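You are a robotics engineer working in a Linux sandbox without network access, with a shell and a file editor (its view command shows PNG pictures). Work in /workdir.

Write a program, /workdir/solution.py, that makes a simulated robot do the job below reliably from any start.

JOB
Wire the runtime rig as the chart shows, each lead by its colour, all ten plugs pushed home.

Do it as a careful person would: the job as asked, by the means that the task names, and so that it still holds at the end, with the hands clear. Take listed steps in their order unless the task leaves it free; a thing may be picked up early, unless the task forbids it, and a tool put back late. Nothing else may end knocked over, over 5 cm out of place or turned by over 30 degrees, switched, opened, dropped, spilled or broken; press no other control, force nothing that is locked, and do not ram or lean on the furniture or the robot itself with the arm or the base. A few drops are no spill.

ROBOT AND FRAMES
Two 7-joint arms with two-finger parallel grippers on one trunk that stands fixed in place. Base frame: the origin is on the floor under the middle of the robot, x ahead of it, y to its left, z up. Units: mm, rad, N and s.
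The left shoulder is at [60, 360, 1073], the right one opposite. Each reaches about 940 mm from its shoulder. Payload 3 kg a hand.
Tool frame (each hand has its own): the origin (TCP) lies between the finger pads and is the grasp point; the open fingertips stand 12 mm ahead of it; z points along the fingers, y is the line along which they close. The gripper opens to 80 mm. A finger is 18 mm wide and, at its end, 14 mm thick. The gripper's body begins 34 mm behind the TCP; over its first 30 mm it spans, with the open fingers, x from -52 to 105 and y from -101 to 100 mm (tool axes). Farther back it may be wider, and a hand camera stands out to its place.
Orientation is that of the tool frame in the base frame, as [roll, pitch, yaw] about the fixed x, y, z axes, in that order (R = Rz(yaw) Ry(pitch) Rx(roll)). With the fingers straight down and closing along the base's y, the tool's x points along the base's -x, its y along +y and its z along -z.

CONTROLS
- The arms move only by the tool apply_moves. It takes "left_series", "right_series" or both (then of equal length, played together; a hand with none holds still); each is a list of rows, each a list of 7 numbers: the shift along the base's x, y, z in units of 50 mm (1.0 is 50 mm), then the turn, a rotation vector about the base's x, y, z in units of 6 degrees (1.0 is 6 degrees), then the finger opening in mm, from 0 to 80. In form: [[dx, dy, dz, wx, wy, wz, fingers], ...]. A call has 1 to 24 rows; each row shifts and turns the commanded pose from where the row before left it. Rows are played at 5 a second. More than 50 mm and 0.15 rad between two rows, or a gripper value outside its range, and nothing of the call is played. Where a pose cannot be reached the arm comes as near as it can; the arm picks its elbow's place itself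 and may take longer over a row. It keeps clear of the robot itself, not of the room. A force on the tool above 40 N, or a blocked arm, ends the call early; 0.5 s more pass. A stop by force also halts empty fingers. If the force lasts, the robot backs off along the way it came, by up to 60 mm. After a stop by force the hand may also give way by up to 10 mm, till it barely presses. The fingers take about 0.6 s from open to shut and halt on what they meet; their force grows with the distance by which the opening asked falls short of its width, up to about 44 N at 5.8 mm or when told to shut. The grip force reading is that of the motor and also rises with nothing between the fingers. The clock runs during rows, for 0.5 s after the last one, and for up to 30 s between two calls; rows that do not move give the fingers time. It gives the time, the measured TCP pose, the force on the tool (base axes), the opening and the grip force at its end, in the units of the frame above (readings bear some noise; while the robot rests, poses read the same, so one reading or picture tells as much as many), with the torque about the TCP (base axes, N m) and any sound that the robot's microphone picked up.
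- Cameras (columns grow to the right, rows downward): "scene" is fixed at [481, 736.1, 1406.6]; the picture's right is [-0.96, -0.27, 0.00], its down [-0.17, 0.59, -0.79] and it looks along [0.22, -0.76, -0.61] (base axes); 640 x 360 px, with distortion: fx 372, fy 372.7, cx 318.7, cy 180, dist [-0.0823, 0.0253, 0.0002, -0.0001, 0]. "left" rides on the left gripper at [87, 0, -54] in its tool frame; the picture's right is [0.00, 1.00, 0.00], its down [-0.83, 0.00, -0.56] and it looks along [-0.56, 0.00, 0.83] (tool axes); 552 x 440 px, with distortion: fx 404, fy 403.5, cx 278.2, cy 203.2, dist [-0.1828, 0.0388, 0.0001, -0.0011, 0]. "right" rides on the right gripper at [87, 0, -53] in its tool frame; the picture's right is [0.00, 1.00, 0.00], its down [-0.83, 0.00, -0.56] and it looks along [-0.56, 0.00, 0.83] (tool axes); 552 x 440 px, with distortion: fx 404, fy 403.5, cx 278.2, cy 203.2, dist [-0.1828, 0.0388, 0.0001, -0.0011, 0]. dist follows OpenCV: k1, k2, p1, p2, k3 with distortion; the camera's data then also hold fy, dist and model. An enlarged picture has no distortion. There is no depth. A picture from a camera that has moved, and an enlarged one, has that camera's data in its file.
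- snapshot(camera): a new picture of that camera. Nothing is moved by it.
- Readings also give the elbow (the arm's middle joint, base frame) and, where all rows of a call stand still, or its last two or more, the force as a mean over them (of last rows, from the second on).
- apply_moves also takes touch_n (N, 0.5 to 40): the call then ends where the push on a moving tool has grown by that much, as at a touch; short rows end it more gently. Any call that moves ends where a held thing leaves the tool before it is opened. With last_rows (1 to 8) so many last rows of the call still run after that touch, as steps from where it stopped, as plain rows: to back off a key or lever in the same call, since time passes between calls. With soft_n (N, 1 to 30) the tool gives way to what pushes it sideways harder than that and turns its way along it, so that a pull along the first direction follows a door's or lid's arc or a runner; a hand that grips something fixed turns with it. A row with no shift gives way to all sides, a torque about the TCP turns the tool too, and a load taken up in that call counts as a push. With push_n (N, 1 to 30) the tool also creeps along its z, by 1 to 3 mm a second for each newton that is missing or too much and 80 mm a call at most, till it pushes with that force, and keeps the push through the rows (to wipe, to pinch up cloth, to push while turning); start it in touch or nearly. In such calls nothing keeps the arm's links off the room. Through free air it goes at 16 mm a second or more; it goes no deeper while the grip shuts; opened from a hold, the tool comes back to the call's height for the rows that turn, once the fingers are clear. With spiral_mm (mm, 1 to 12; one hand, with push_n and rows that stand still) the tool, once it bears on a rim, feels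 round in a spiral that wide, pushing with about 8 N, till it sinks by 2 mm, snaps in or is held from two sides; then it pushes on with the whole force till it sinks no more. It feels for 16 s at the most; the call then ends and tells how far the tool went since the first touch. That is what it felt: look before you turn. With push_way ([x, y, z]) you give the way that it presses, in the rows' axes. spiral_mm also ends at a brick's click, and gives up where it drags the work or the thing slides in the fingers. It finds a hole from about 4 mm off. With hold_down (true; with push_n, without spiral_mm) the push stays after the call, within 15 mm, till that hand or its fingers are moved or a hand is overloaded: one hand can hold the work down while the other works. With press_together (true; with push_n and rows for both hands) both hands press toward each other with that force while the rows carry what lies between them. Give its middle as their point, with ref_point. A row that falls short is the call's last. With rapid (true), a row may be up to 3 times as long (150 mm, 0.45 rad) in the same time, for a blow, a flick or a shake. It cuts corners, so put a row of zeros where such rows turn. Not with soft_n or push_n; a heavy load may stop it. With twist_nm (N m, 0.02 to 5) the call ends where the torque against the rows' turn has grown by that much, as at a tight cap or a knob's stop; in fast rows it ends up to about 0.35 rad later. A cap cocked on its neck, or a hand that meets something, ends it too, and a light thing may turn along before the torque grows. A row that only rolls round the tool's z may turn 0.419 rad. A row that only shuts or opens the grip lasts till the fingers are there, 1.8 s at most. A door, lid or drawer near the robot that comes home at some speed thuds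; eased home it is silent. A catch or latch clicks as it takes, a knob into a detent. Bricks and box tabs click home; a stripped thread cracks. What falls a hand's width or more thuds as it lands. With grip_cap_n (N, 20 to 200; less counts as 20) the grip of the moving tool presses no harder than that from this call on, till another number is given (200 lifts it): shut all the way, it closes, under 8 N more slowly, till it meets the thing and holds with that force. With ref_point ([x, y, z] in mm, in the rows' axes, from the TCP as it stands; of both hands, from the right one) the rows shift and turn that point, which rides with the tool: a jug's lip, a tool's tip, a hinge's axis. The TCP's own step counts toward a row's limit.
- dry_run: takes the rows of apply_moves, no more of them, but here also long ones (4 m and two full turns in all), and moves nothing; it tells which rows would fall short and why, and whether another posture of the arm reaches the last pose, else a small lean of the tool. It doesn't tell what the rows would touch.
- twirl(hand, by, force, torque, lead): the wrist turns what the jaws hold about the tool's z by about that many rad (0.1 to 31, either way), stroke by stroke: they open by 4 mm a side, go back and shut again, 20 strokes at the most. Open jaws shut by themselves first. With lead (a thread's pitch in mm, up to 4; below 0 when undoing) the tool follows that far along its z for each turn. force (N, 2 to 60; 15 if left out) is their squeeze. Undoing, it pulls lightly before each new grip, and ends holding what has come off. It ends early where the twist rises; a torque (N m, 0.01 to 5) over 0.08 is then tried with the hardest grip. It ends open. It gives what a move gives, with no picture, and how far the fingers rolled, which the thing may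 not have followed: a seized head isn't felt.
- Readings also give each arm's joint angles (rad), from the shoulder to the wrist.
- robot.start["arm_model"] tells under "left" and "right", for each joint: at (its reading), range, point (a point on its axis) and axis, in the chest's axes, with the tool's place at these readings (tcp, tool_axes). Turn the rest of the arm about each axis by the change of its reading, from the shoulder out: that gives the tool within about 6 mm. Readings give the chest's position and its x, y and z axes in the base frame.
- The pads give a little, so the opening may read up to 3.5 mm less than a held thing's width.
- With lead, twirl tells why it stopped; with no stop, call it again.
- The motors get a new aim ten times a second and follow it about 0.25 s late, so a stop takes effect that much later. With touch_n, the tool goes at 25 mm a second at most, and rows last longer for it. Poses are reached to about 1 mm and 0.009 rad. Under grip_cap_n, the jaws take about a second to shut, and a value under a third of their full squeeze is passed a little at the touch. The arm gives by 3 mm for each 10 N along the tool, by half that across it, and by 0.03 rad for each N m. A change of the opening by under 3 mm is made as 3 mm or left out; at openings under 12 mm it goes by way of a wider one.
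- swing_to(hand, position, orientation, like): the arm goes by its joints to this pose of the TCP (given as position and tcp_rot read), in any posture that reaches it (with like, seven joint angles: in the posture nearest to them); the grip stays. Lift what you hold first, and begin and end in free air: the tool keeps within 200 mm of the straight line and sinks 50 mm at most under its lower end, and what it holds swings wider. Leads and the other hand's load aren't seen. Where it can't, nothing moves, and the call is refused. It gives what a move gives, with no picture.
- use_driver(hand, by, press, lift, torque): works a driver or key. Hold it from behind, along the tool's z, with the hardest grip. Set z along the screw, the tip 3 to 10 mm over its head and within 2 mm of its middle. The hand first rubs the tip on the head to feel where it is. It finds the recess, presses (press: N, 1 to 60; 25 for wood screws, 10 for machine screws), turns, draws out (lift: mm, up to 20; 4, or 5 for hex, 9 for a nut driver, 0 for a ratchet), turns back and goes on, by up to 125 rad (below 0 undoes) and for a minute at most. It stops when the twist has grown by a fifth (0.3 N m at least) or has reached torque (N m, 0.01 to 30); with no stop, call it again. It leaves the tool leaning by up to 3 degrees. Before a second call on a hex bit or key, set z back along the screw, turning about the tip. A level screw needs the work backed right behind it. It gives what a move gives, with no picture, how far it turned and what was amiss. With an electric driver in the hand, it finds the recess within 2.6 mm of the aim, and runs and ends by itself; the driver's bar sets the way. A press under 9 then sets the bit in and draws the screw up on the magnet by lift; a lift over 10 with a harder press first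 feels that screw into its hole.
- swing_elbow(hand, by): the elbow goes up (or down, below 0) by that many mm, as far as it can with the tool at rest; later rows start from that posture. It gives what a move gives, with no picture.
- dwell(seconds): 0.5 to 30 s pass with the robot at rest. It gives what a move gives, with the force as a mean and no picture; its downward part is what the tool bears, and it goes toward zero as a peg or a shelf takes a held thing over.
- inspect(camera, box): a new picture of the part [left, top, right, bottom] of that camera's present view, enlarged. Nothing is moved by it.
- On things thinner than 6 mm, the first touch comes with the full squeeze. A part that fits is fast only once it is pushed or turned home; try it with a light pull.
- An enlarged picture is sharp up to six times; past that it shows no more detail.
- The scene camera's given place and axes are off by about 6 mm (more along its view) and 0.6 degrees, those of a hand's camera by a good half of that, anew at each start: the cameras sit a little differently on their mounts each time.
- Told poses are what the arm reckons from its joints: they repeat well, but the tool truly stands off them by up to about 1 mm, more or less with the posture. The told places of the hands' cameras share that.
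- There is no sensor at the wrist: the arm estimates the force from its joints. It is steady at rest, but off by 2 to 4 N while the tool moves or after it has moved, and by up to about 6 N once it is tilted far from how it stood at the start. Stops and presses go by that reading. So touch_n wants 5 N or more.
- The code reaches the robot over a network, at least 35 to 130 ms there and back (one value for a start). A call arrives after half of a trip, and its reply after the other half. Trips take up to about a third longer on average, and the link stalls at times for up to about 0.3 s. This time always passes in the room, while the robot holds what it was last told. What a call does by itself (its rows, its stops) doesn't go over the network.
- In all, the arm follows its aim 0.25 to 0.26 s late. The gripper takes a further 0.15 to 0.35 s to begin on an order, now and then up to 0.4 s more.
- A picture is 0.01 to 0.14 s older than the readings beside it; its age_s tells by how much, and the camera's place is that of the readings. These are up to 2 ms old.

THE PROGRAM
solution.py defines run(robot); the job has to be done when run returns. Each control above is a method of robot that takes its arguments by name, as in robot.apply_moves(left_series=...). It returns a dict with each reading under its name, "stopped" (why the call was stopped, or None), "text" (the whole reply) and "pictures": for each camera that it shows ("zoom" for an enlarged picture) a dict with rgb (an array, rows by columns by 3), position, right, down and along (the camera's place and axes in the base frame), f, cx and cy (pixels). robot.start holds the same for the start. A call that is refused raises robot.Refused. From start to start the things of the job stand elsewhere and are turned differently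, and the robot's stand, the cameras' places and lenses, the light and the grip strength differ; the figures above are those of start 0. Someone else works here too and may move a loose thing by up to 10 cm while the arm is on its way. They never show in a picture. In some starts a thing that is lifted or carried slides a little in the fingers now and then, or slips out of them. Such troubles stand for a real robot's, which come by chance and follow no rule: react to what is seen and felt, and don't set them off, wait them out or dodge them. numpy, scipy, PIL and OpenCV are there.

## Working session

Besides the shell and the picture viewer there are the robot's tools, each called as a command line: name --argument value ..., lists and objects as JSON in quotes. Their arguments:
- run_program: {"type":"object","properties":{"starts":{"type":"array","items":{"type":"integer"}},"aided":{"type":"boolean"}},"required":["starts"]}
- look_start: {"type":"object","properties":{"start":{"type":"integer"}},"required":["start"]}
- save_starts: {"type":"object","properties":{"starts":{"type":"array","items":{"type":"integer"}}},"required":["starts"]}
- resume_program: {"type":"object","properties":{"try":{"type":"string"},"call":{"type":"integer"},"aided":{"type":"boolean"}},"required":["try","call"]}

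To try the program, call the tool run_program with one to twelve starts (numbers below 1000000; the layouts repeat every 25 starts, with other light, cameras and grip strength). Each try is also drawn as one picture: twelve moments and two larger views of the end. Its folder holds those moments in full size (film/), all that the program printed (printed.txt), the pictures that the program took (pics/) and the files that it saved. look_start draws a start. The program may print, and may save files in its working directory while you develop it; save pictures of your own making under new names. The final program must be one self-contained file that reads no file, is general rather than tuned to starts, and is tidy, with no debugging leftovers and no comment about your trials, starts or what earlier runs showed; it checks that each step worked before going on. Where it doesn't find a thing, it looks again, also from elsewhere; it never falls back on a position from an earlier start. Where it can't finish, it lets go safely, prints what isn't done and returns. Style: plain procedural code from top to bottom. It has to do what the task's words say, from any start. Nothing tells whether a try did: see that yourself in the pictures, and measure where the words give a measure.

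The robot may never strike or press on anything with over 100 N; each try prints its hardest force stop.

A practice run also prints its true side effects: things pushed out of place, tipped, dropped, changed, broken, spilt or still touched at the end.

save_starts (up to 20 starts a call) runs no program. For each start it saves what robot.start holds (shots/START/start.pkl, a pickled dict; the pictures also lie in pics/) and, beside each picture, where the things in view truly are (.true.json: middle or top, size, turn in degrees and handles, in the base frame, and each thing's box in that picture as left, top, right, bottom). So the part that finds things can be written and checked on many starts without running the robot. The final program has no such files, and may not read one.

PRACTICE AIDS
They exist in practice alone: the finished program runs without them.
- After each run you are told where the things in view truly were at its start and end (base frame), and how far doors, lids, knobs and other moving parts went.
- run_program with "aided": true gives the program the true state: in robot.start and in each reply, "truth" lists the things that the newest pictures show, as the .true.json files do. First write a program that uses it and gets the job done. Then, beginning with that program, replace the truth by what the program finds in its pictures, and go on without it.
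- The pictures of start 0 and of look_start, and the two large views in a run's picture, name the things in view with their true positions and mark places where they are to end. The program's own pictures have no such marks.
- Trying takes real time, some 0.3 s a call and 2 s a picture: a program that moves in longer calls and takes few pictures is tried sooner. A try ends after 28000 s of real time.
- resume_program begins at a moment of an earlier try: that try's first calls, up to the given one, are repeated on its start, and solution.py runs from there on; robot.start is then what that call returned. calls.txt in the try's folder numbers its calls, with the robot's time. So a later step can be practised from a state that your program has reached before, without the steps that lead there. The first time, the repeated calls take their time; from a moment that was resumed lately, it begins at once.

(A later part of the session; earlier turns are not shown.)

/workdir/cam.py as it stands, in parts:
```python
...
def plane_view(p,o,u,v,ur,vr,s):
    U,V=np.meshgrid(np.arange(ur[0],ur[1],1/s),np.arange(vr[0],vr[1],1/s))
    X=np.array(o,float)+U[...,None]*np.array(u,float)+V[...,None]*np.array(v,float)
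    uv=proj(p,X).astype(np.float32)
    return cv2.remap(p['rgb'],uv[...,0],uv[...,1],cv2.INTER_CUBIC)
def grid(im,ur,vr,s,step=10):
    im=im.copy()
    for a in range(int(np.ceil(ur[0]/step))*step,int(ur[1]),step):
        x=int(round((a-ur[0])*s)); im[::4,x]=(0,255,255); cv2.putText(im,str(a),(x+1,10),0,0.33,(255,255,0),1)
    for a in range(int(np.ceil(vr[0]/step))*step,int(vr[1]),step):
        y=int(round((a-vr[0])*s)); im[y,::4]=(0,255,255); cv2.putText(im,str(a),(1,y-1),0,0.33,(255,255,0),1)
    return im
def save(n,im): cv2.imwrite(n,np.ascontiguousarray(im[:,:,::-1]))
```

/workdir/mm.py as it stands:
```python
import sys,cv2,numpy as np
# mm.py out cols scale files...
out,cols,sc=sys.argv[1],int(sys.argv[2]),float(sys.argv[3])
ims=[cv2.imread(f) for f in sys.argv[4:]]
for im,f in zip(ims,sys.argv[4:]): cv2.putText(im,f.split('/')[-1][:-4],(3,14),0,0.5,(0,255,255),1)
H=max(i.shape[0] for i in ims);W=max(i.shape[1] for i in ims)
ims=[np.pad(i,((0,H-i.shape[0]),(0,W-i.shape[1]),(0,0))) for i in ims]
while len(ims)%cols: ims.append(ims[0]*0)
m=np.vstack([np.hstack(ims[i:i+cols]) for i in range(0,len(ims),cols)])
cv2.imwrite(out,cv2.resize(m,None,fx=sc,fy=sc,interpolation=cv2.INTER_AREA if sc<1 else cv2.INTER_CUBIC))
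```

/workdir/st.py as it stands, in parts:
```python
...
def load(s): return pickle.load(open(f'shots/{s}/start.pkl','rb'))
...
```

run_program --starts '[0]' --aided true

```text
start 0: the program ran to its end; ended at 38 s after 32 calls; force stops 1, the hardest at 40 N; side effects: rig red lead a is still touched; rig driver is still touched; picture: runs/008_start0/film.png
truly, at the start (base frame, mm): black lead middle [557.0, 136.0, 744.0]; black plug middle [651.0, 181.0, 746.0], turned -81.0 degrees; black plug middle [658.0, 117.0, 746.0], turned -85.0 degrees; red lead middle [594.0, 327.0, 743.0]; red plug middle [697.0, 339.0, 746.0], turned -102.0 degrees; red plug middle [684.0, 274.0, 746.0], turned -102.0 degrees; yellow lead middle [613.0, 72.0, 743.0]; yellow plug middle [711.0, 52.0, 746.0], turned -120.0 degrees; yellow plug middle [678.0, -5.0, 746.0], turned -122.0 degrees; green lead middle [512.0, -197.0, 742.0]; green plug middle [614.0, -189.0, 746.0], turned -105.0 degrees; green plug middle [597.0, -253.0, 746.0], turned -105.0 degrees; white lead middle [591.0, -142.0, 743.0]; white plug middle [672.0, -93.0, 746.0], turned -67.0 degrees; white plug middle [698.0, -154.0, 746.0], turned -67.0 degrees; bench supply middle [850.0, 304.0, 795.0], turned -79.0 degrees
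truly, at the end (base frame, mm): black lead middle [557.0, 136.0, 744.0]; black plug middle [651.0, 181.0, 746.0], turned -81.0 degrees; black plug middle [658.0, 117.0, 746.0], turned -85.0 degrees; red lead middle [669.0, 228.0, 757.0]; red plug middle [766.0, 258.0, 782.0], turned -79.0 degrees; red plug middle [724.0, 292.0, 746.0], turned -24.0 degrees; yellow lead middle [613.0, 72.0, 743.0]; yellow plug middle [711.0, 52.0, 746.0], turned -120.0 degrees; yellow plug middle [678.0, -5.0, 746.0], turned -122.0 degrees; green lead middle [512.0, -197.0, 742.0]; green plug middle [614.0, -189.0, 746.0], turned -105.0 degrees; green plug middle [597.0, -253.0, 746.0], turned -105.0 degrees; white lead middle [591.0, -142.0, 743.0]; white plug middle [672.0, -93.0, 746.0], turned -67.0 degrees; white plug middle [698.0, -154.0, 746.0], turned -67.0 degrees; bench supply middle [856.0, 305.0, 795.0], turned -78.0 degrees
] 0 [([627.0, 400.0, 780.0], 0.0, 90), ([658.0, 271.0, 746.0], -16.0, 90)]
left t 19.8 err [-0.7 -0.4 -0.3] [-0.006 -0.    -0.001] q [-1.107, 0.956, 0.986, 2.246, -2.512, 0.578, -1.33] F [-0.2, 0.7, -0.1] []
    [620, 340, 790] 0 [([626.0, 339.0, 780.0], 0.0, 90), ([649.0, 276.0, 746.0], -1.0, 90)]
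left t 21.4 err [-0.3  0.4  0.3] [ 0.005 -0.005 -0.001] q [-1.173, 0.796, 1.075, 2.292, -2.342, 0.483, -1.381] F [0.4, 0.5, -1.0] []
    [620, 340, 850] 0 [([627.0, 340.0, 840.0], 0.0, 90), ([648.0, 272.0, 746.0], -2.0, 90)]
left t 23.0 err [0.9 0.  0.3] [-0.004 -0.     0.005] q [-1.262, 0.59, 1.183, 2.321, -2.122, 0.358, -1.473] F [0.2, 0.3, -0.7] []
    [620, 340, 920] 0 [([628.0, 340.0, 910.0], 0.0, 90), ([649.0, 271.0, 749.0], -38.0, 78)]
left t 25.5 err [ 0.3 -0.1 -0.9] [ 0.003  0.004 -0.002] q [-1.1, 0.955, 0.979, 2.241, -2.52, 0.565, -1.311] F [-0.8, -0.7, 1.9] []
    [620, 340, 790] 0 [([627.0, 340.0, 779.0], 0.0, 90), ([646.0, 278.0, 746.0], -2.0, 90)]
left t 27.3 err [-0.2 -0.2 -0.3] [ 0.003  0.004 -0.002] q [-0.962, 0.991, 1.023, 2.253, -2.445, 0.717, -1.281] F [1.1, 1.2, 1.0] []
    [620, 260, 790] 0 [([627.0, 260.0, 780.0], 0.0, 90), ([635.0, 275.0, 746.0], 30.0, 90)]
left t 29.2 err [-0.4  0.3  0.5] [-0.003 -0.006  0.006] q [-0.794, 1.086, 1.011, 2.011, -2.251, 0.834, -1.326] F [-1.2, 0.4, 1.2] []
    [698.37796124 247.48932535 791.5       ] 11 [([705.0, 249.0, 782.0], 10.0, 90), ([670.0, 278.0, 746.0], 62.0, 90)]
left t 30.2 err [ 0.2 -0.3 -0.3] [ 0.004  0.001 -0.001] q [-0.742, 1.127, 0.984, 1.88, -2.22, 0.794, -1.386] F [-0.9, -0.3, 0.0] []
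 t 30.2 p [734.9, 254.2, 791.2] rot [3.136, -0.733, 0.197] F [-0.9, -0.3, 0.0] T [-0.04, -0.18, 0.02] w 10.6 43.4 None []
[0 0 0] t 37.2 p [764.0, 257.7, 792.6] rot [3.137, -0.621, 0.199] F [-1.5, -0.6, 0.4] T [-0.07, -0.17, -0.01] w 11.2 44.4 stopped in row 3 (left hand): the force on the tool passed its limit at 40 N (the readings are from after the stop); the commanded pose is now the measured one ['the left tool went since the first touch: [16.8, 2.0, 0.5]', 'heard: snap', 'stops so far: 1, the hardest at 40 N', 'stopped in row 3 (left hand): the force on the tool passed its limit at 40 N (the readings are from after the stop); the commanded pose is now the measured one']
[0 0 0] t 38.4 p [764.0, 257.7, 792.6] rot [3.137, -0.621, 0.199] F [-1.3, 1.2, 0.9] T [-0.24, -0.25, -0.2] w 11.2 44.2 None ['stops so far: 1, the hardest at 40 N']
[([766.0, 258.0, 782.0], 11.0, 89), ([724.0, 292.0, 746.0], 66.0, 90)]
```

```bash
cd /workdir; d=$(ls -d runs/* | tail -1); head -12 $d/printed.txt | cut -c1-300; python3 mm.py tmp/a.png 4 0.7 $(ls $d/pics/*.png | grep -v 000_)
```

```text
 t 3.5 p [599.6, 280.4, 960.2] rot [-3.14, -0.733, -0.215] F [0.9, -1.0, -0.1] T [0.16, -0.13, 0.1] w 80.0 0.0 None []
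[-1.243, 0.407, 1.227, 2.347, -2.03, 0.134, -1.552]
 t 4.8 p [600.0, 280.1, 860.2] rot [-3.14, -0.735, -0.213] F [0.6, -0.6, 1.8] T [0.14, 0.08, 0.06] w 80.0 0.1 None []
[-1.107, 0.757, 1.087, 2.316, -2.389, 0.389, -1.414]
left t 6.2 err [ 0.2  0.  -0.9] [-0.    -0.003 -0.001] q [-0.92, 1.025, 0.838, 1.923, -2.412, 0.274, -1.58] F [-0.4, -0.4, 0.4] []
left t 6.9 err [-0.2 -0.3  0.2] [-0.002 -0.002 -0.005] q [-0.913, 1.103, 0.829, 1.888, -2.485, 0.302, -1.555] F [0.3, -0.3, 0.4] []
[0 0 0] t 8.7 p [690.1, 340.2, 756.0] rot [-3.14, -0.731, -0.206] F [0.8, -0.1, 0.3] T [0.07, -0.16, 0.01] w 10.6 44.1 None []
[ 0  0 34] t 9.8 p [689.5, 340.1, 789.9] rot [-3.141, -0.73, -0.206] F [0.5, -0.5, -1.3] T [-0.07, -0.15, -0.05] w 10.6 44.4 None []
left t 11.4 err [0.7 0.9 0.6] [-0.001  0.     0.004] q [-1.098, 0.963, 0.935, 2.169, -2.581, 0.36, -1.452] F [0.6, -0.6, 0.0] []
    [620, 340, 790] -12 [([628.0, 339.0, 781.0], -12.0, 90), ([660.0, 281.0, 746.0], 1.0, 90)]
left t 12.8 err [-1.2 -0.5 -0.3] [-0.001  0.007 -0.001] q [-1.114, 0.962, 0.99, 2.25, -2.525, 0.583, -1.319] F [0.8, 1.0, 0.8] []
    [620, 340, 790] 0 [([626.0, 339.0, 780.0], 0.0, 91), ([656.0, 281.0, 746.0], 4.0, 90)]
```

View /workdir/tmp/a.png

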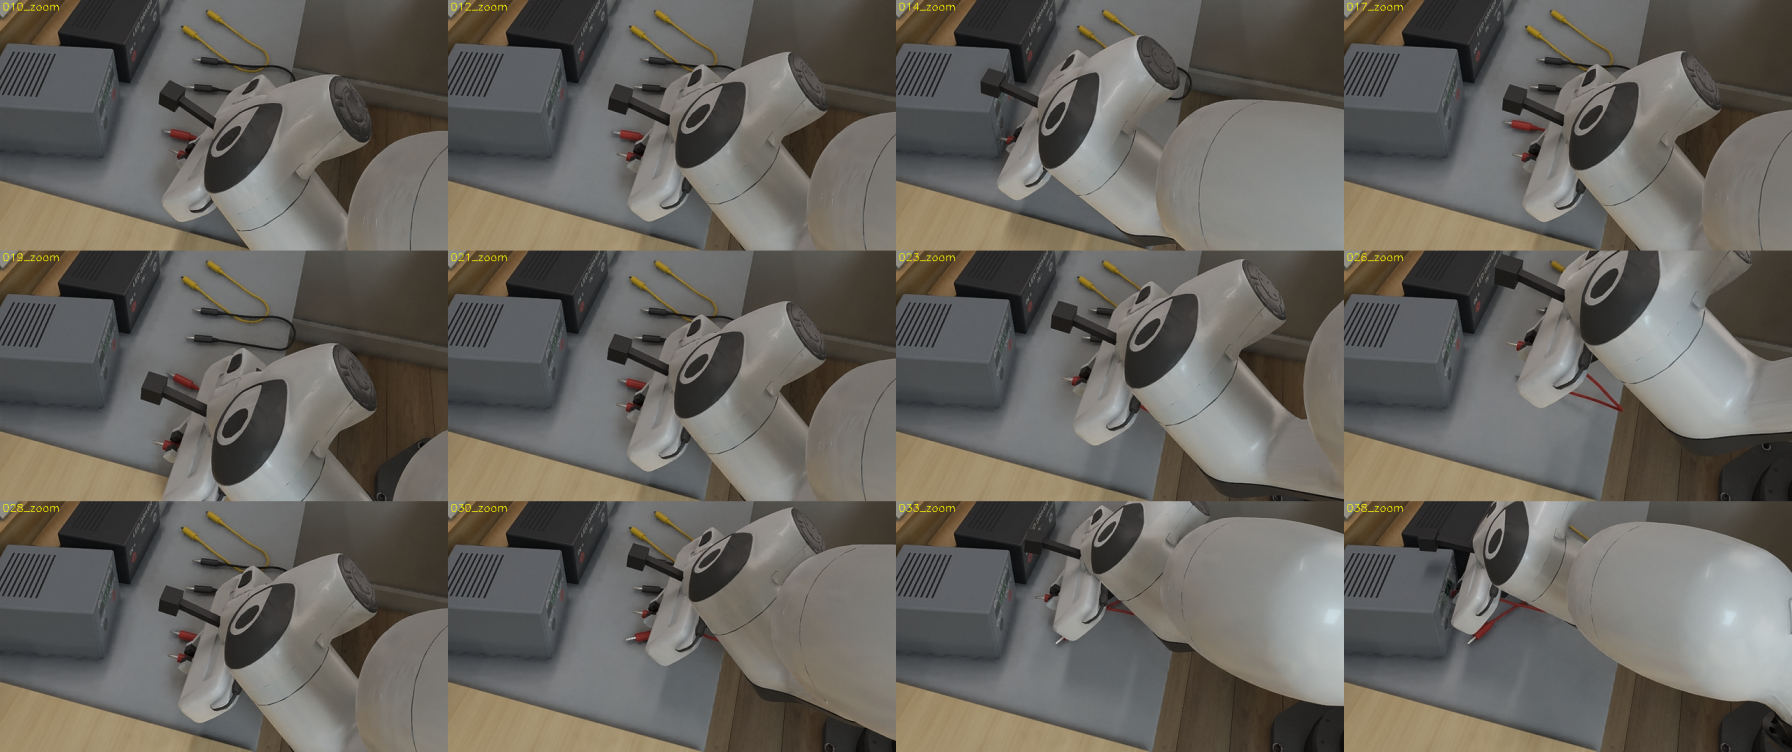

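```bash
cd /workdir; d=$(ls -d runs/* | tail -1); grep '^    \[' $d/printed.txt | cut -c1-200
```

```text
    [620, 340, 790] -12 [([628.0, 339.0, 781.0], -12.0, 90), ([660.0, 281.0, 746.0], 1.0, 90)]
    [620, 340, 790] 0 [([626.0, 339.0, 780.0], 0.0, 91), ([656.0, 281.0, 746.0], 4.0, 90)]
    [720, 340, 790] 0 [([728.0, 340.0, 780.0], 0.0, 90), ([685.0, 260.0, 746.0], -19.0, 90)]
    [620, 340, 790] 0 [([626.0, 341.0, 780.0], 0.0, 90), ([669.0, 265.0, 746.0], 3.0, 90)]
    [620, 400, 790] 0 [([627.0, 400.0, 780.0], 0.0, 90), ([658.0, 271.0, 746.0], -16.0, 90)]
    [620, 340, 790] 0 [([626.0, 339.0, 780.0], 0.0, 90), ([649.0, 276.0, 746.0], -1.0, 90)]
    [620, 340, 850] 0 [([627.0, 340.0, 840.0], 0.0, 90), ([648.0, 272.0, 746.0], -2.0, 90)]
    [620, 340, 920] 0 [([628.0, 340.0, 910.0], 0.0, 90), ([649.0, 271.0, 749.0], -38.0, 78)]
    [620, 340, 790] 0 [([627.0, 340.0, 779.0], 0.0, 90), ([646.0, 278.0, 746.0], -2.0, 90)]
    [620, 260, 790] 0 [([627.0, 260.0, 780.0], 0.0, 90), ([635.0, 275.0, 746.0], 30.0, 90)]
    [698.37796124 247.48932535 791.5       ] 11 [([705.0, 249.0, 782.0], 10.0, 90), ([670.0, 278.0, 746.0], 62.0, 90)]
```

```bash
cd /workdir
mkdir -p src; cat > src/a_kin.py <<'E'
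def turn(axis, angle):
    x, y, z = axis
    k = np.array([[0, -z, y], [z, 0, -x], [-y, x, 0]])
    return np.eye(3) + np.sin(angle) * k + (1 - np.cos(angle)) * k @ k


def heading(yaw):
    return np.array([np.cos(yaw), np.sin(yaw), 0.0])


def wrap(angle):
    return (angle + np.pi) % (2 * np.pi) - np.pi


def grip_axes(yaw, tilt=TILT, roll=0.0):
    """Tool axes with the fingers leaning forward by tilt and the camera on the far side."""
    return turn(UP, yaw) @ turn([1, 0, 0], roll) @ turn([0, 1, 0], -tilt) @ np.diag([1.0, -1.0, -1.0])


def arm_chain(cell, hand, q):
    """Tool position and axes, and the joints' points and axes, at the joint angles q."""
    model = cell["arms"][hand]
    rot, shift = np.eye(3), cell["chest"].copy()
    points, axes = np.zeros((7, 3)), np.zeros((7, 3))
    for i in range(7):
        points[i] = rot @ model["point"][i] + shift
        axes[i] = rot @ model["axis"][i]
        rot = rot @ turn(model["axis"][i], q[i] - model["at"][i])
        shift = points[i] - rot @ model["point"][i]
    return rot @ model["tcp"] + shift, rot @ model["tool_axes"].T, points, axes


def posture(cell, hand, pos, rot, q):
    """Joint angles near q for a tool pose, kept off the joint limits, the wrist singularity and the wall.

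    Also gives how strained the posture is; above 1 it is unfit.
    """
    low, high = cell["arms"][hand]["range"].T
    q = np.array(q, float)
    for _ in range(40):
        at, axes_now, points, axes = arm_chain(cell, hand, q)
        miss = np.r_[(pos - at) / 300, Rotation.from_matrix(rot @ axes_now.T).as_rotvec()]
        rows = [100 * np.vstack([np.cross(axes, at - points).T / 300, axes.T]), 0.12 * np.eye(7)]
        wants = [100 * miss, 0.12 * (EASY_POSTURE - q)]
        squeeze = np.maximum(0, low + 0.4 - q) - np.maximum(0, q - high + 0.4)
        rows.append(np.diag(2.0 * (squeeze != 0)))
        wants.append(2.0 * squeeze)
        if q[5] < 0.55:
            rows.append(np.eye(7)[5:6] * 0.8)
            wants.append([0.8 * (0.55 - q[5])])
        nearest = np.inf
        for joint in (3, 5, 6):
            gap = points[joint, 1] - cell["wall"] - ARM_RADIUS
            nearest = min(nearest, gap)
            if gap < 25:
                row = np.zeros((1, 7))
                row[0, :joint] = np.cross(axes[:joint], points[joint] - points[:joint])[:, 1] / 15
                rows.append(row)
                wants.append([(25 - gap) / 15])
        rows, wants = np.vstack(rows), np.concatenate(wants)
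        step = np.linalg.solve(rows.T @ rows + 0.05 * np.eye(7), rows.T @ wants)
        q += step * min(1.0, 0.25 / max(np.abs(step).max(), 1e-9))
        if np.abs(step).max() < 2e-3:
            break
    margin = np.minimum(q - low, high - q).min()
    strain = max((0.4 - margin) / 0.3, (0.55 - q[5]) / 0.45, (25 - nearest) / 25, 0.0)
    return q, strain + 9.0 * (np.abs(miss).max() > 0.01)
E
cat > t_kin.py <<'E'
import numpy as np, pickle, time
from scipy.spatial.transform import Rotation
TILT=np.radians(44); UP=np.array([0,0,1.]); ARM_RADIUS=85
EASY_POSTURE=np.array([-0.4,0.9,0.8,2.05,-2.15,0.8,-1.2])
exec(open('src/a_kin.py').read())
d=pickle.load(open('shots/0/start.pkl','rb'))
cell=dict(chest=np.array(d['chest position']),wall=-525,arms={h:{k:np.array(v) for k,v in m.items()} for h,m in d['arm_model'].items()})
for m in cell['arms'].values(): m['axis']/=np.linalg.norm(m['axis'],axis=1)[:,None]
if __name__=='__main__':
  t=time.time();n=0
  for h,wall,pts in (('left',-525,((520,330),(700,380),(760,330),(520,150),(760,150),(520,0),(760,0),(760,-80))),('right',-525,((520,-260),(700,-300),(760,-265),(520,-120),(760,-120),(760,0),(760,80))),('right',-675,((600,-450),(760,-415)))):
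    cell['wall']=wall
    for x,y in pts:
        o=[]
        for yaw in (-60,-45,-30,-15,0,15,30,45,60):
            q=EASY_POSTURE; s=1 if h=='left' else -1
            for f in (0,0.33,0.66,1):
                q,st=posture(cell,h,np.array([700,200*s,790])*(1-f)+f*np.array([x,y,756]),grip_axes(np.radians(yaw*f)),q);n+=1
            o.append(f"{st:4.1f} {q[4]:4.1f} {q[5]:4.1f}")
        print(h[0],f"{x} {y:4d}",'|'.join(o))
  print((time.time()-t)/n)
E
python3 t_kin.py
```

```text
l 520  330 10.2 -1.7  0.5| 0.8 -2.2  0.2| 0.4 -2.6  0.4| 1.0 -2.8  0.6|10.0 -2.8  0.9| 0.4 -2.6  0.8| 0.0 -2.3  0.9| 0.0 -2.1  1.0| 0.0 -1.8  1.1
l 700  380  2.5 -1.2  0.5| 0.9 -1.4  0.3| 0.9 -2.0  0.2| 0.5 -2.4  0.3| 0.2 -2.5  0.5| 0.0 -2.4  0.6| 0.0 -2.2  0.8| 0.0 -2.0  0.9| 0.0 -1.8  1.1
l 760  330 11.4 -1.0  0.5| 0.8 -1.3  0.3| 0.9 -1.8  0.1| 0.5 -2.3  0.3| 0.1 -2.4  0.5| 0.0 -2.2  0.6| 0.0 -2.1  0.8| 0.0 -1.9  1.0| 0.0 -1.8  1.2
l 520  150  0.7 -2.3  0.2| 0.5 -2.6  0.5| 0.9 -2.7  0.7| 9.6 -2.7  0.8| 0.0 -2.5  0.9| 0.0 -2.2  1.1| 0.0 -2.0  1.2| 0.0 -1.8  1.3| 0.0 -1.6  1.4
l 760  150  1.2 -1.2  0.3| 0.9 -1.6  0.1| 0.6 -2.1  0.3| 0.1 -2.3  0.5| 0.0 -2.2  0.6| 0.0 -2.1  0.8| 0.0 -2.0  1.0| 0.0 -1.8  1.2| 0.0 -1.7  1.4
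l 520    0  0.5 -2.5  0.3| 0.4 -2.6  0.6| 0.4 -2.6  0.7| 0.0 -2.4  0.9| 0.0 -2.2  1.0| 0.0 -2.0  1.2| 0.0 -1.8  1.3| 0.0 -1.6  1.5| 0.0 -1.5  1.6
l 760    0  0.7 -1.2  0.2| 0.9 -1.6  0.1| 0.5 -2.0  0.3| 0.0 -2.1  0.5| 0.0 -2.1  0.8| 0.0 -2.0  1.0| 0.0 -1.8  1.2| 0.0 -1.5  1.3| 9.8 -0.9  1.4
l 760  -80  0.8 -1.0  0.2| 0.9 -1.3  0.1| 0.6 -1.8  0.3| 0.1 -1.9  0.5| 0.0 -1.9  0.7| 0.0 -1.7  0.9| 0.2 -1.2  1.0| 9.6 -0.6  1.2| 9.3 -0.0  1.3
r 520 -260  0.0 -1.7  1.2| 0.0 -1.9  1.1| 0.0 -2.1  0.9| 0.0 -2.4  0.8| 0.9 -2.7  0.6| 2.0 -3.1  0.5| 3.3 -3.5  0.4| 4.8 -3.9  0.4| 2.6 -3.2  1.9
r 700 -300  0.0 -1.7  1.1| 0.0 -1.8  0.9| 0.0 -2.0  0.7| 0.1 -2.3  0.5| 0.6 -2.6  0.3| 2.3 -3.2  0.1| 5.0 -4.0  0.1| 3.2 -3.4  1.6| 2.9 -3.3  1.9
r 760 -265  0.0 -1.7  1.3| 0.0 -1.9  1.1| 0.0 -2.0  0.8| 0.0 -2.1  0.5| 0.6 -2.3  0.3| 1.1 -2.7  0.0| 1.9 -3.0 -0.2| 2.4 -2.3 -0.5|12.3 -2.7 -0.9
r 520 -120  0.0 -1.5  1.4| 0.0 -1.7  1.3| 0.0 -1.9  1.2| 0.0 -2.2  1.1| 0.0 -2.4  0.9| 0.5 -2.6  0.8| 1.4 -2.9  0.5| 2.5 -3.2  0.3| 4.1 -3.7  0.1
r 760 -120  0.0 -1.7  1.4| 0.0 -1.8  1.3| 0.0 -1.9  1.1| 0.0 -2.1  0.9| 0.0 -2.2  0.6| 0.4 -2.2  0.4| 1.0 -2.1  0.1| 1.4 -1.2 -0.1| 3.3 -0.1  0.1
r 760    0  9.4 -0.6  1.3| 0.0 -1.5  1.3| 0.0 -1.8  1.2| 0.0 -2.0  1.0| 0.0 -2.1  0.8| 0.0 -2.1  0.5| 0.5 -2.0  0.3| 0.9 -1.6  0.1| 0.7 -1.2  0.2
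r 760   80  9.2  0.0  1.3| 9.4 -0.3  1.1| 0.2 -1.2  1.0| 0.0 -1.7  0.9| 0.0 -1.8  0.7| 0.1 -1.9  0.5| 0.6 -1.8  0.3| 0.9 -1.3  0.1| 0.8 -1.0  0.2
r 600 -450  0.0 -1.9  1.0| 0.0 -2.2  0.8| 0.0 -2.4  0.7| 9.5 -2.6  0.6| 1.7 -3.0  0.3| 3.0 -3.4  0.2| 5.6 -4.1  0.0| 2.8 -3.3 -0.4| 2.6 -3.1 -0.6
r 760 -415  0.0 -1.8  1.1| 0.0 -2.0  0.9| 0.0 -2.1  0.7| 0.0 -2.3  0.5|10.2 -2.3  0.3| 1.1 -2.2  0.1| 1.4 -0.9 -0.1| 3.6 -0.2  0.1| 4.7 -0.1  0.4
0.004809683054880379
```

```bash
cd /workdir; cat > t_kin2.py <<'E'
from t_kin import *
def post(cell,hand,pos,rot,q,easy):
    low, high = cell["arms"][hand]["range"].T
    q = np.array(q, float)
    for it in range(60):
        at, axes_now, points, axes = arm_chain(cell, hand, q)
        miss = np.r_[(pos - at) / 300, Rotation.from_matrix(rot @ axes_now.T).as_rotvec()]
        J=np.vstack([np.cross(axes, at - points).T / 300, axes.T])
        a,b=np.exp(np.minimum((low-q)/0.15,1)),np.exp(np.minimum((q-high)/0.15,1))
        g=0.02*(q-easy)+(b-a)*2; H=np.diag(0.05+(a+b)*2/0.15)
        near=1e9
        for j in (3,5,6):
            gap=points[j,1]-cell['wall']-ARM_RADIUS; near=min(near,gap)
            row=np.zeros(7); row[:j]=np.cross(axes[:j], points[j] - points[:j])[:, 1]/15
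            w=0.3*np.exp(min(-gap/15,1)); g-=w*row; H+=w*np.outer(row,row)
        step=np.linalg.solve(H+1e4*J.T@J,1e4*J.T@miss-g)
        q += step * min(1.0, 0.2 / max(np.abs(step).max(), 1e-9))
        if np.abs(step).max() < 2e-3: break
    return q,np.minimum(q - low, high - q).min(),near,np.abs(miss).max(),np.linalg.svd(J,compute_uv=False)[-1]
for easy in ([-0.4,0.9,0.8,2.05,-1.8,0.6,-1.4],[0.3,0.8,0,2.0,0,-0.3,-3.0],[0.8,0.8,-0.5,2.05,1.9,0.5,1.1]):
  print(easy)
  for th in (44,30):
   for h,wall,pts in (('right',-525,((520,-260),(650,-280),(760,-265),(520,-100),(760,-100))),):
    cell['wall']=wall
    for x,y in pts:
        o=[]
        for yaw in (-45,-30,-15,0,15,30,45,60):
            q=easy
            for f in (0,0.25,0.5,0.75,1):
                q,m,near,miss,sv=post(cell,h,np.array([740,-200,790])*(1-f)+f*np.array([x,y,756]),grip_axes(np.radians(yaw*f),np.radians(th)),q,np.array(easy))
            o.append(f"{m:4.1f} {sv:.2f} {q[4]:4.1f} {q[5]:4.1f}" if m>0.08 and near>-5 and miss<0.01 else ' '*19)
        print(th,f"{x} {y:4d}",'|'.join(o))
E
python3 t_kin2.py
```

```text
[-0.4, 0.9, 0.8, 2.05, -1.8, 0.6, -1.4]
44 520 -260  0.6 0.44 -1.8  0.9| 0.6 0.40 -2.1  0.8| 0.4 0.37 -2.4  0.7| 0.1 0.37 -2.7  0.6|                   |                   |                   |                   
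44 650 -280  1.0 0.41 -1.8  0.8| 0.8 0.34 -2.0  0.6| 0.5 0.30 -2.3  0.5| 0.2 0.29 -2.7  0.4|                   |                   |                   |                   
44 760 -265  0.8 0.40 -1.6  0.8| 0.8 0.33 -1.8  0.6| 0.8 0.24 -2.0  0.4| 0.5 0.20 -2.4  0.2| 0.2 0.21 -2.7  0.0|                   |                   |                   
44 520 -100  0.9 0.51 -1.6  1.2| 0.8 0.50 -1.8  1.1| 0.7 0.45 -2.1  0.9| 0.5 0.40 -2.3  0.8| 0.3 0.38 -2.6  0.6|                   |                   |                   
44 760 -100  0.6 0.37 -1.5  1.1| 0.7 0.40 -1.7  0.9| 0.7 0.35 -1.9  0.7| 0.7 0.27 -2.0  0.5| 0.6 0.19 -2.2  0.2| 0.6 0.12 -2.1  0.0| 0.5 0.13 -1.1 -0.1|                   
30 520 -260  0.7 0.32 -1.7  0.6| 0.7 0.28 -1.9  0.5| 0.7 0.25 -2.2  0.4| 0.4 0.24 -2.5  0.3| 0.1 0.25 -2.7  0.2|                   |                   |                   
30 650 -280  1.0 0.32 -1.5  0.6| 1.0 0.25 -1.6  0.4| 0.8 0.18 -1.8  0.2| 0.6 0.14 -2.1  0.1| 0.5 0.17 -2.4 -0.1| 0.4 0.20 -2.5 -0.2|                   |                   
30 760 -265  0.8 0.36 -1.3  0.7| 0.8 0.30 -1.3  0.5| 0.8 0.22 -1.4  0.3| 0.7 0.16 -1.3  0.1| 0.5 0.18 -0.9 -0.0| 0.3 0.30 -0.5 -0.0|                   |                   
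30 520 -100  0.9 0.47 -1.5  1.0| 0.8 0.42 -1.7  0.8| 0.8 0.36 -1.8  0.7| 0.8 0.31 -2.0  0.5| 0.7 0.26 -2.2  0.4| 0.5 0.23 -2.3  0.2| 0.4 0.22 -2.4  0.1| 0.5 0.19 -2.3 -0.1
30 760 -100  0.6 0.35 -1.3  1.0| 0.6 0.37 -1.4  0.8| 0.7 0.35 -1.5  0.7| 0.7 0.29 -1.5  0.5| 0.6 0.24 -1.4  0.3| 0.6 0.23 -1.2  0.2| 0.5 0.28 -0.9  0.2| 0.1 0.33 -0.9  0.4
[0.3, 0.8, 0, 2.0, 0, -0.3, -3.0]
44 520 -260  0.5 0.23  1.0 -0.0| 0.2 0.38  0.3 -0.4|                   |                   |                   |                   |                   |                   
44 650 -280  0.6 0.38  0.5  0.0| 0.3 0.32  0.5 -0.3|                   |                   |                   |                   |                   |                   
44 760 -265  0.5 0.45 -0.1  0.2| 0.5 0.36  0.4 -0.1| 0.3 0.32  0.3 -0.3| 0.1 0.32  0.0 -0.4| 0.1 0.30 -0.3 -0.5| 0.2 0.14 -1.0 -0.4|                   |                   
44 520 -100  0.7 0.49  0.2  0.3| 0.6 0.38  0.5  0.1| 0.3 0.28  0.6 -0.3|                   |                   |                   |                   |                   
44 760 -100  0.6 0.34 -0.4  0.6| 0.5 0.39 -0.2  0.3| 0.5 0.39  0.2 -0.0| 0.3 0.31  0.3 -0.2| 0.2 0.31 -0.1 -0.4| 0.2 0.25 -0.4 -0.3| 0.4 0.17 -1.0 -0.1|                   
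30 520 -260  0.6 0.21  0.9 -0.0| 0.3 0.25  0.5 -0.3| 0.1 0.33  0.1 -0.5|                   |                   |                   | 0.1 0.21 -0.8 -0.5| 0.1 0.11 -1.4 -0.5
30 650 -280  0.7 0.37  0.4  0.1| 0.5 0.29  0.5 -0.1| 0.3 0.30  0.2 -0.3| 0.2 0.30 -0.1 -0.3| 0.2 0.26 -0.3 -0.4| 0.3 0.17 -0.8 -0.3|                   |                   
30 760 -265  0.7 0.44  0.1  0.3| 0.7 0.40  0.2  0.1| 0.6 0.35  0.1 -0.0| 0.5 0.31 -0.2 -0.1| 0.5 0.26 -0.5 -0.1| 0.3 0.30 -0.4 -0.0|                   |                   
30 520 -100  0.8 0.45  0.3  0.3| 0.7 0.34  0.5  0.1| 0.4 0.23  0.7 -0.1| 0.2 0.30  0.3 -0.3| 0.1 0.31  0.0 -0.5|                   | 0.1 0.27 -0.4 -0.5| 0.2 0.18 -0.8 -0.4
30 760 -100  0.6 0.35 -0.1  0.6| 0.7 0.39 -0.1  0.4| 0.7 0.42  0.0  0.2| 0.6 0.36  0.0  0.1| 0.6 0.32 -0.2  0.0| 0.6 0.27 -0.6  0.0| 0.4 0.29 -0.8  0.2| 0.1 0.33 -0.8  0.4
[0.8, 0.8, -0.5, 2.05, 1.9, 0.5, 1.1]
44 520 -260                    | 0.1 0.36  2.8 -0.0| 0.1 0.37  2.8  0.3| 0.1 0.40  2.8  0.6| 0.1 0.43  2.8  0.8| 0.3 0.41  2.6  0.8| 0.6 0.40  2.3  0.8| 0.6 0.42  2.0  0.9
44 650 -280  0.1 0.28  2.7 -0.5| 0.2 0.27  2.6 -0.2| 0.3 0.29  2.6  0.2| 0.2 0.34  2.6  0.5| 0.3 0.36  2.6  0.6| 0.5 0.35  2.3  0.6| 0.8 0.39  2.1  0.7| 1.0 0.44  1.8  0.9
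44 760 -265                    |                   | 0.4 0.16  2.4 -0.1| 0.5 0.20  2.4  0.2| 0.5 0.24  2.3  0.3| 0.8 0.29  2.1  0.5| 0.8 0.36  1.9  0.7| 0.8 0.41  1.7  0.9
44 520 -100                    | 0.1 0.34  2.8 -0.4| 0.2 0.32  2.7 -0.2| 0.2 0.33  2.7  0.1| 0.2 0.37  2.7  0.5| 0.2 0.41  2.7  0.7| 0.3 0.39  2.6  0.7| 0.6 0.37  2.3  0.7
44 760 -100                    |                   |                   | 0.3 0.11  2.2 -0.3| 0.6 0.13  2.2  0.0| 0.7 0.19  2.1  0.2| 0.7 0.27  1.9  0.5| 0.7 0.35  1.7  0.7
30 520 -260  0.2 0.29  2.7 -0.3| 0.3 0.26  2.6 -0.1| 0.3 0.25  2.5  0.1| 0.4 0.29  2.5  0.3| 0.5 0.31  2.4  0.4| 0.6 0.30  2.3  0.5| 0.6 0.30  2.1  0.5| 0.6 0.33  1.8  0.6
30 650 -280                    |                   | 0.4 0.16  2.3 -0.2|                   | 0.7 0.20  2.0  0.2| 0.9 0.26  1.9  0.4| 1.0 0.32  1.8  0.6| 1.0 0.38  1.6  0.7
30 760 -265                    |                   |                   |                   |                   | 0.5 0.28  1.6  0.5| 0.7 0.35  1.5  0.6| 0.7 0.39  1.4  0.8
30 520 -100                    | 0.1 0.30  2.6 -0.5| 0.3 0.24  2.5 -0.3| 0.4 0.21  2.4 -0.1| 0.5 0.22  2.4  0.1|                   | 0.7 0.25  2.2  0.4| 0.8 0.27  2.0  0.4
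30 760 -100                    |                   |                   |                   |                   |                   | 0.4 0.31  1.5  0.5| 0.6 0.35  1.4  0.7
```

```bash
cd /workdir; python3 - <<'E'
from cam import *
d=pickle.load(open('shots/8/start.pkl','rb')); p=d['pictures']['scene']
im=plane_view(p,[0,0,740],[0,-1,0],[-1,0,0],(-1300,700),(-1400,-50),0.6)
save('tmp/a.png',grid(im,(-1300,700),(-1400,-50),0.6,100))
E
```

```text
(no output)
```

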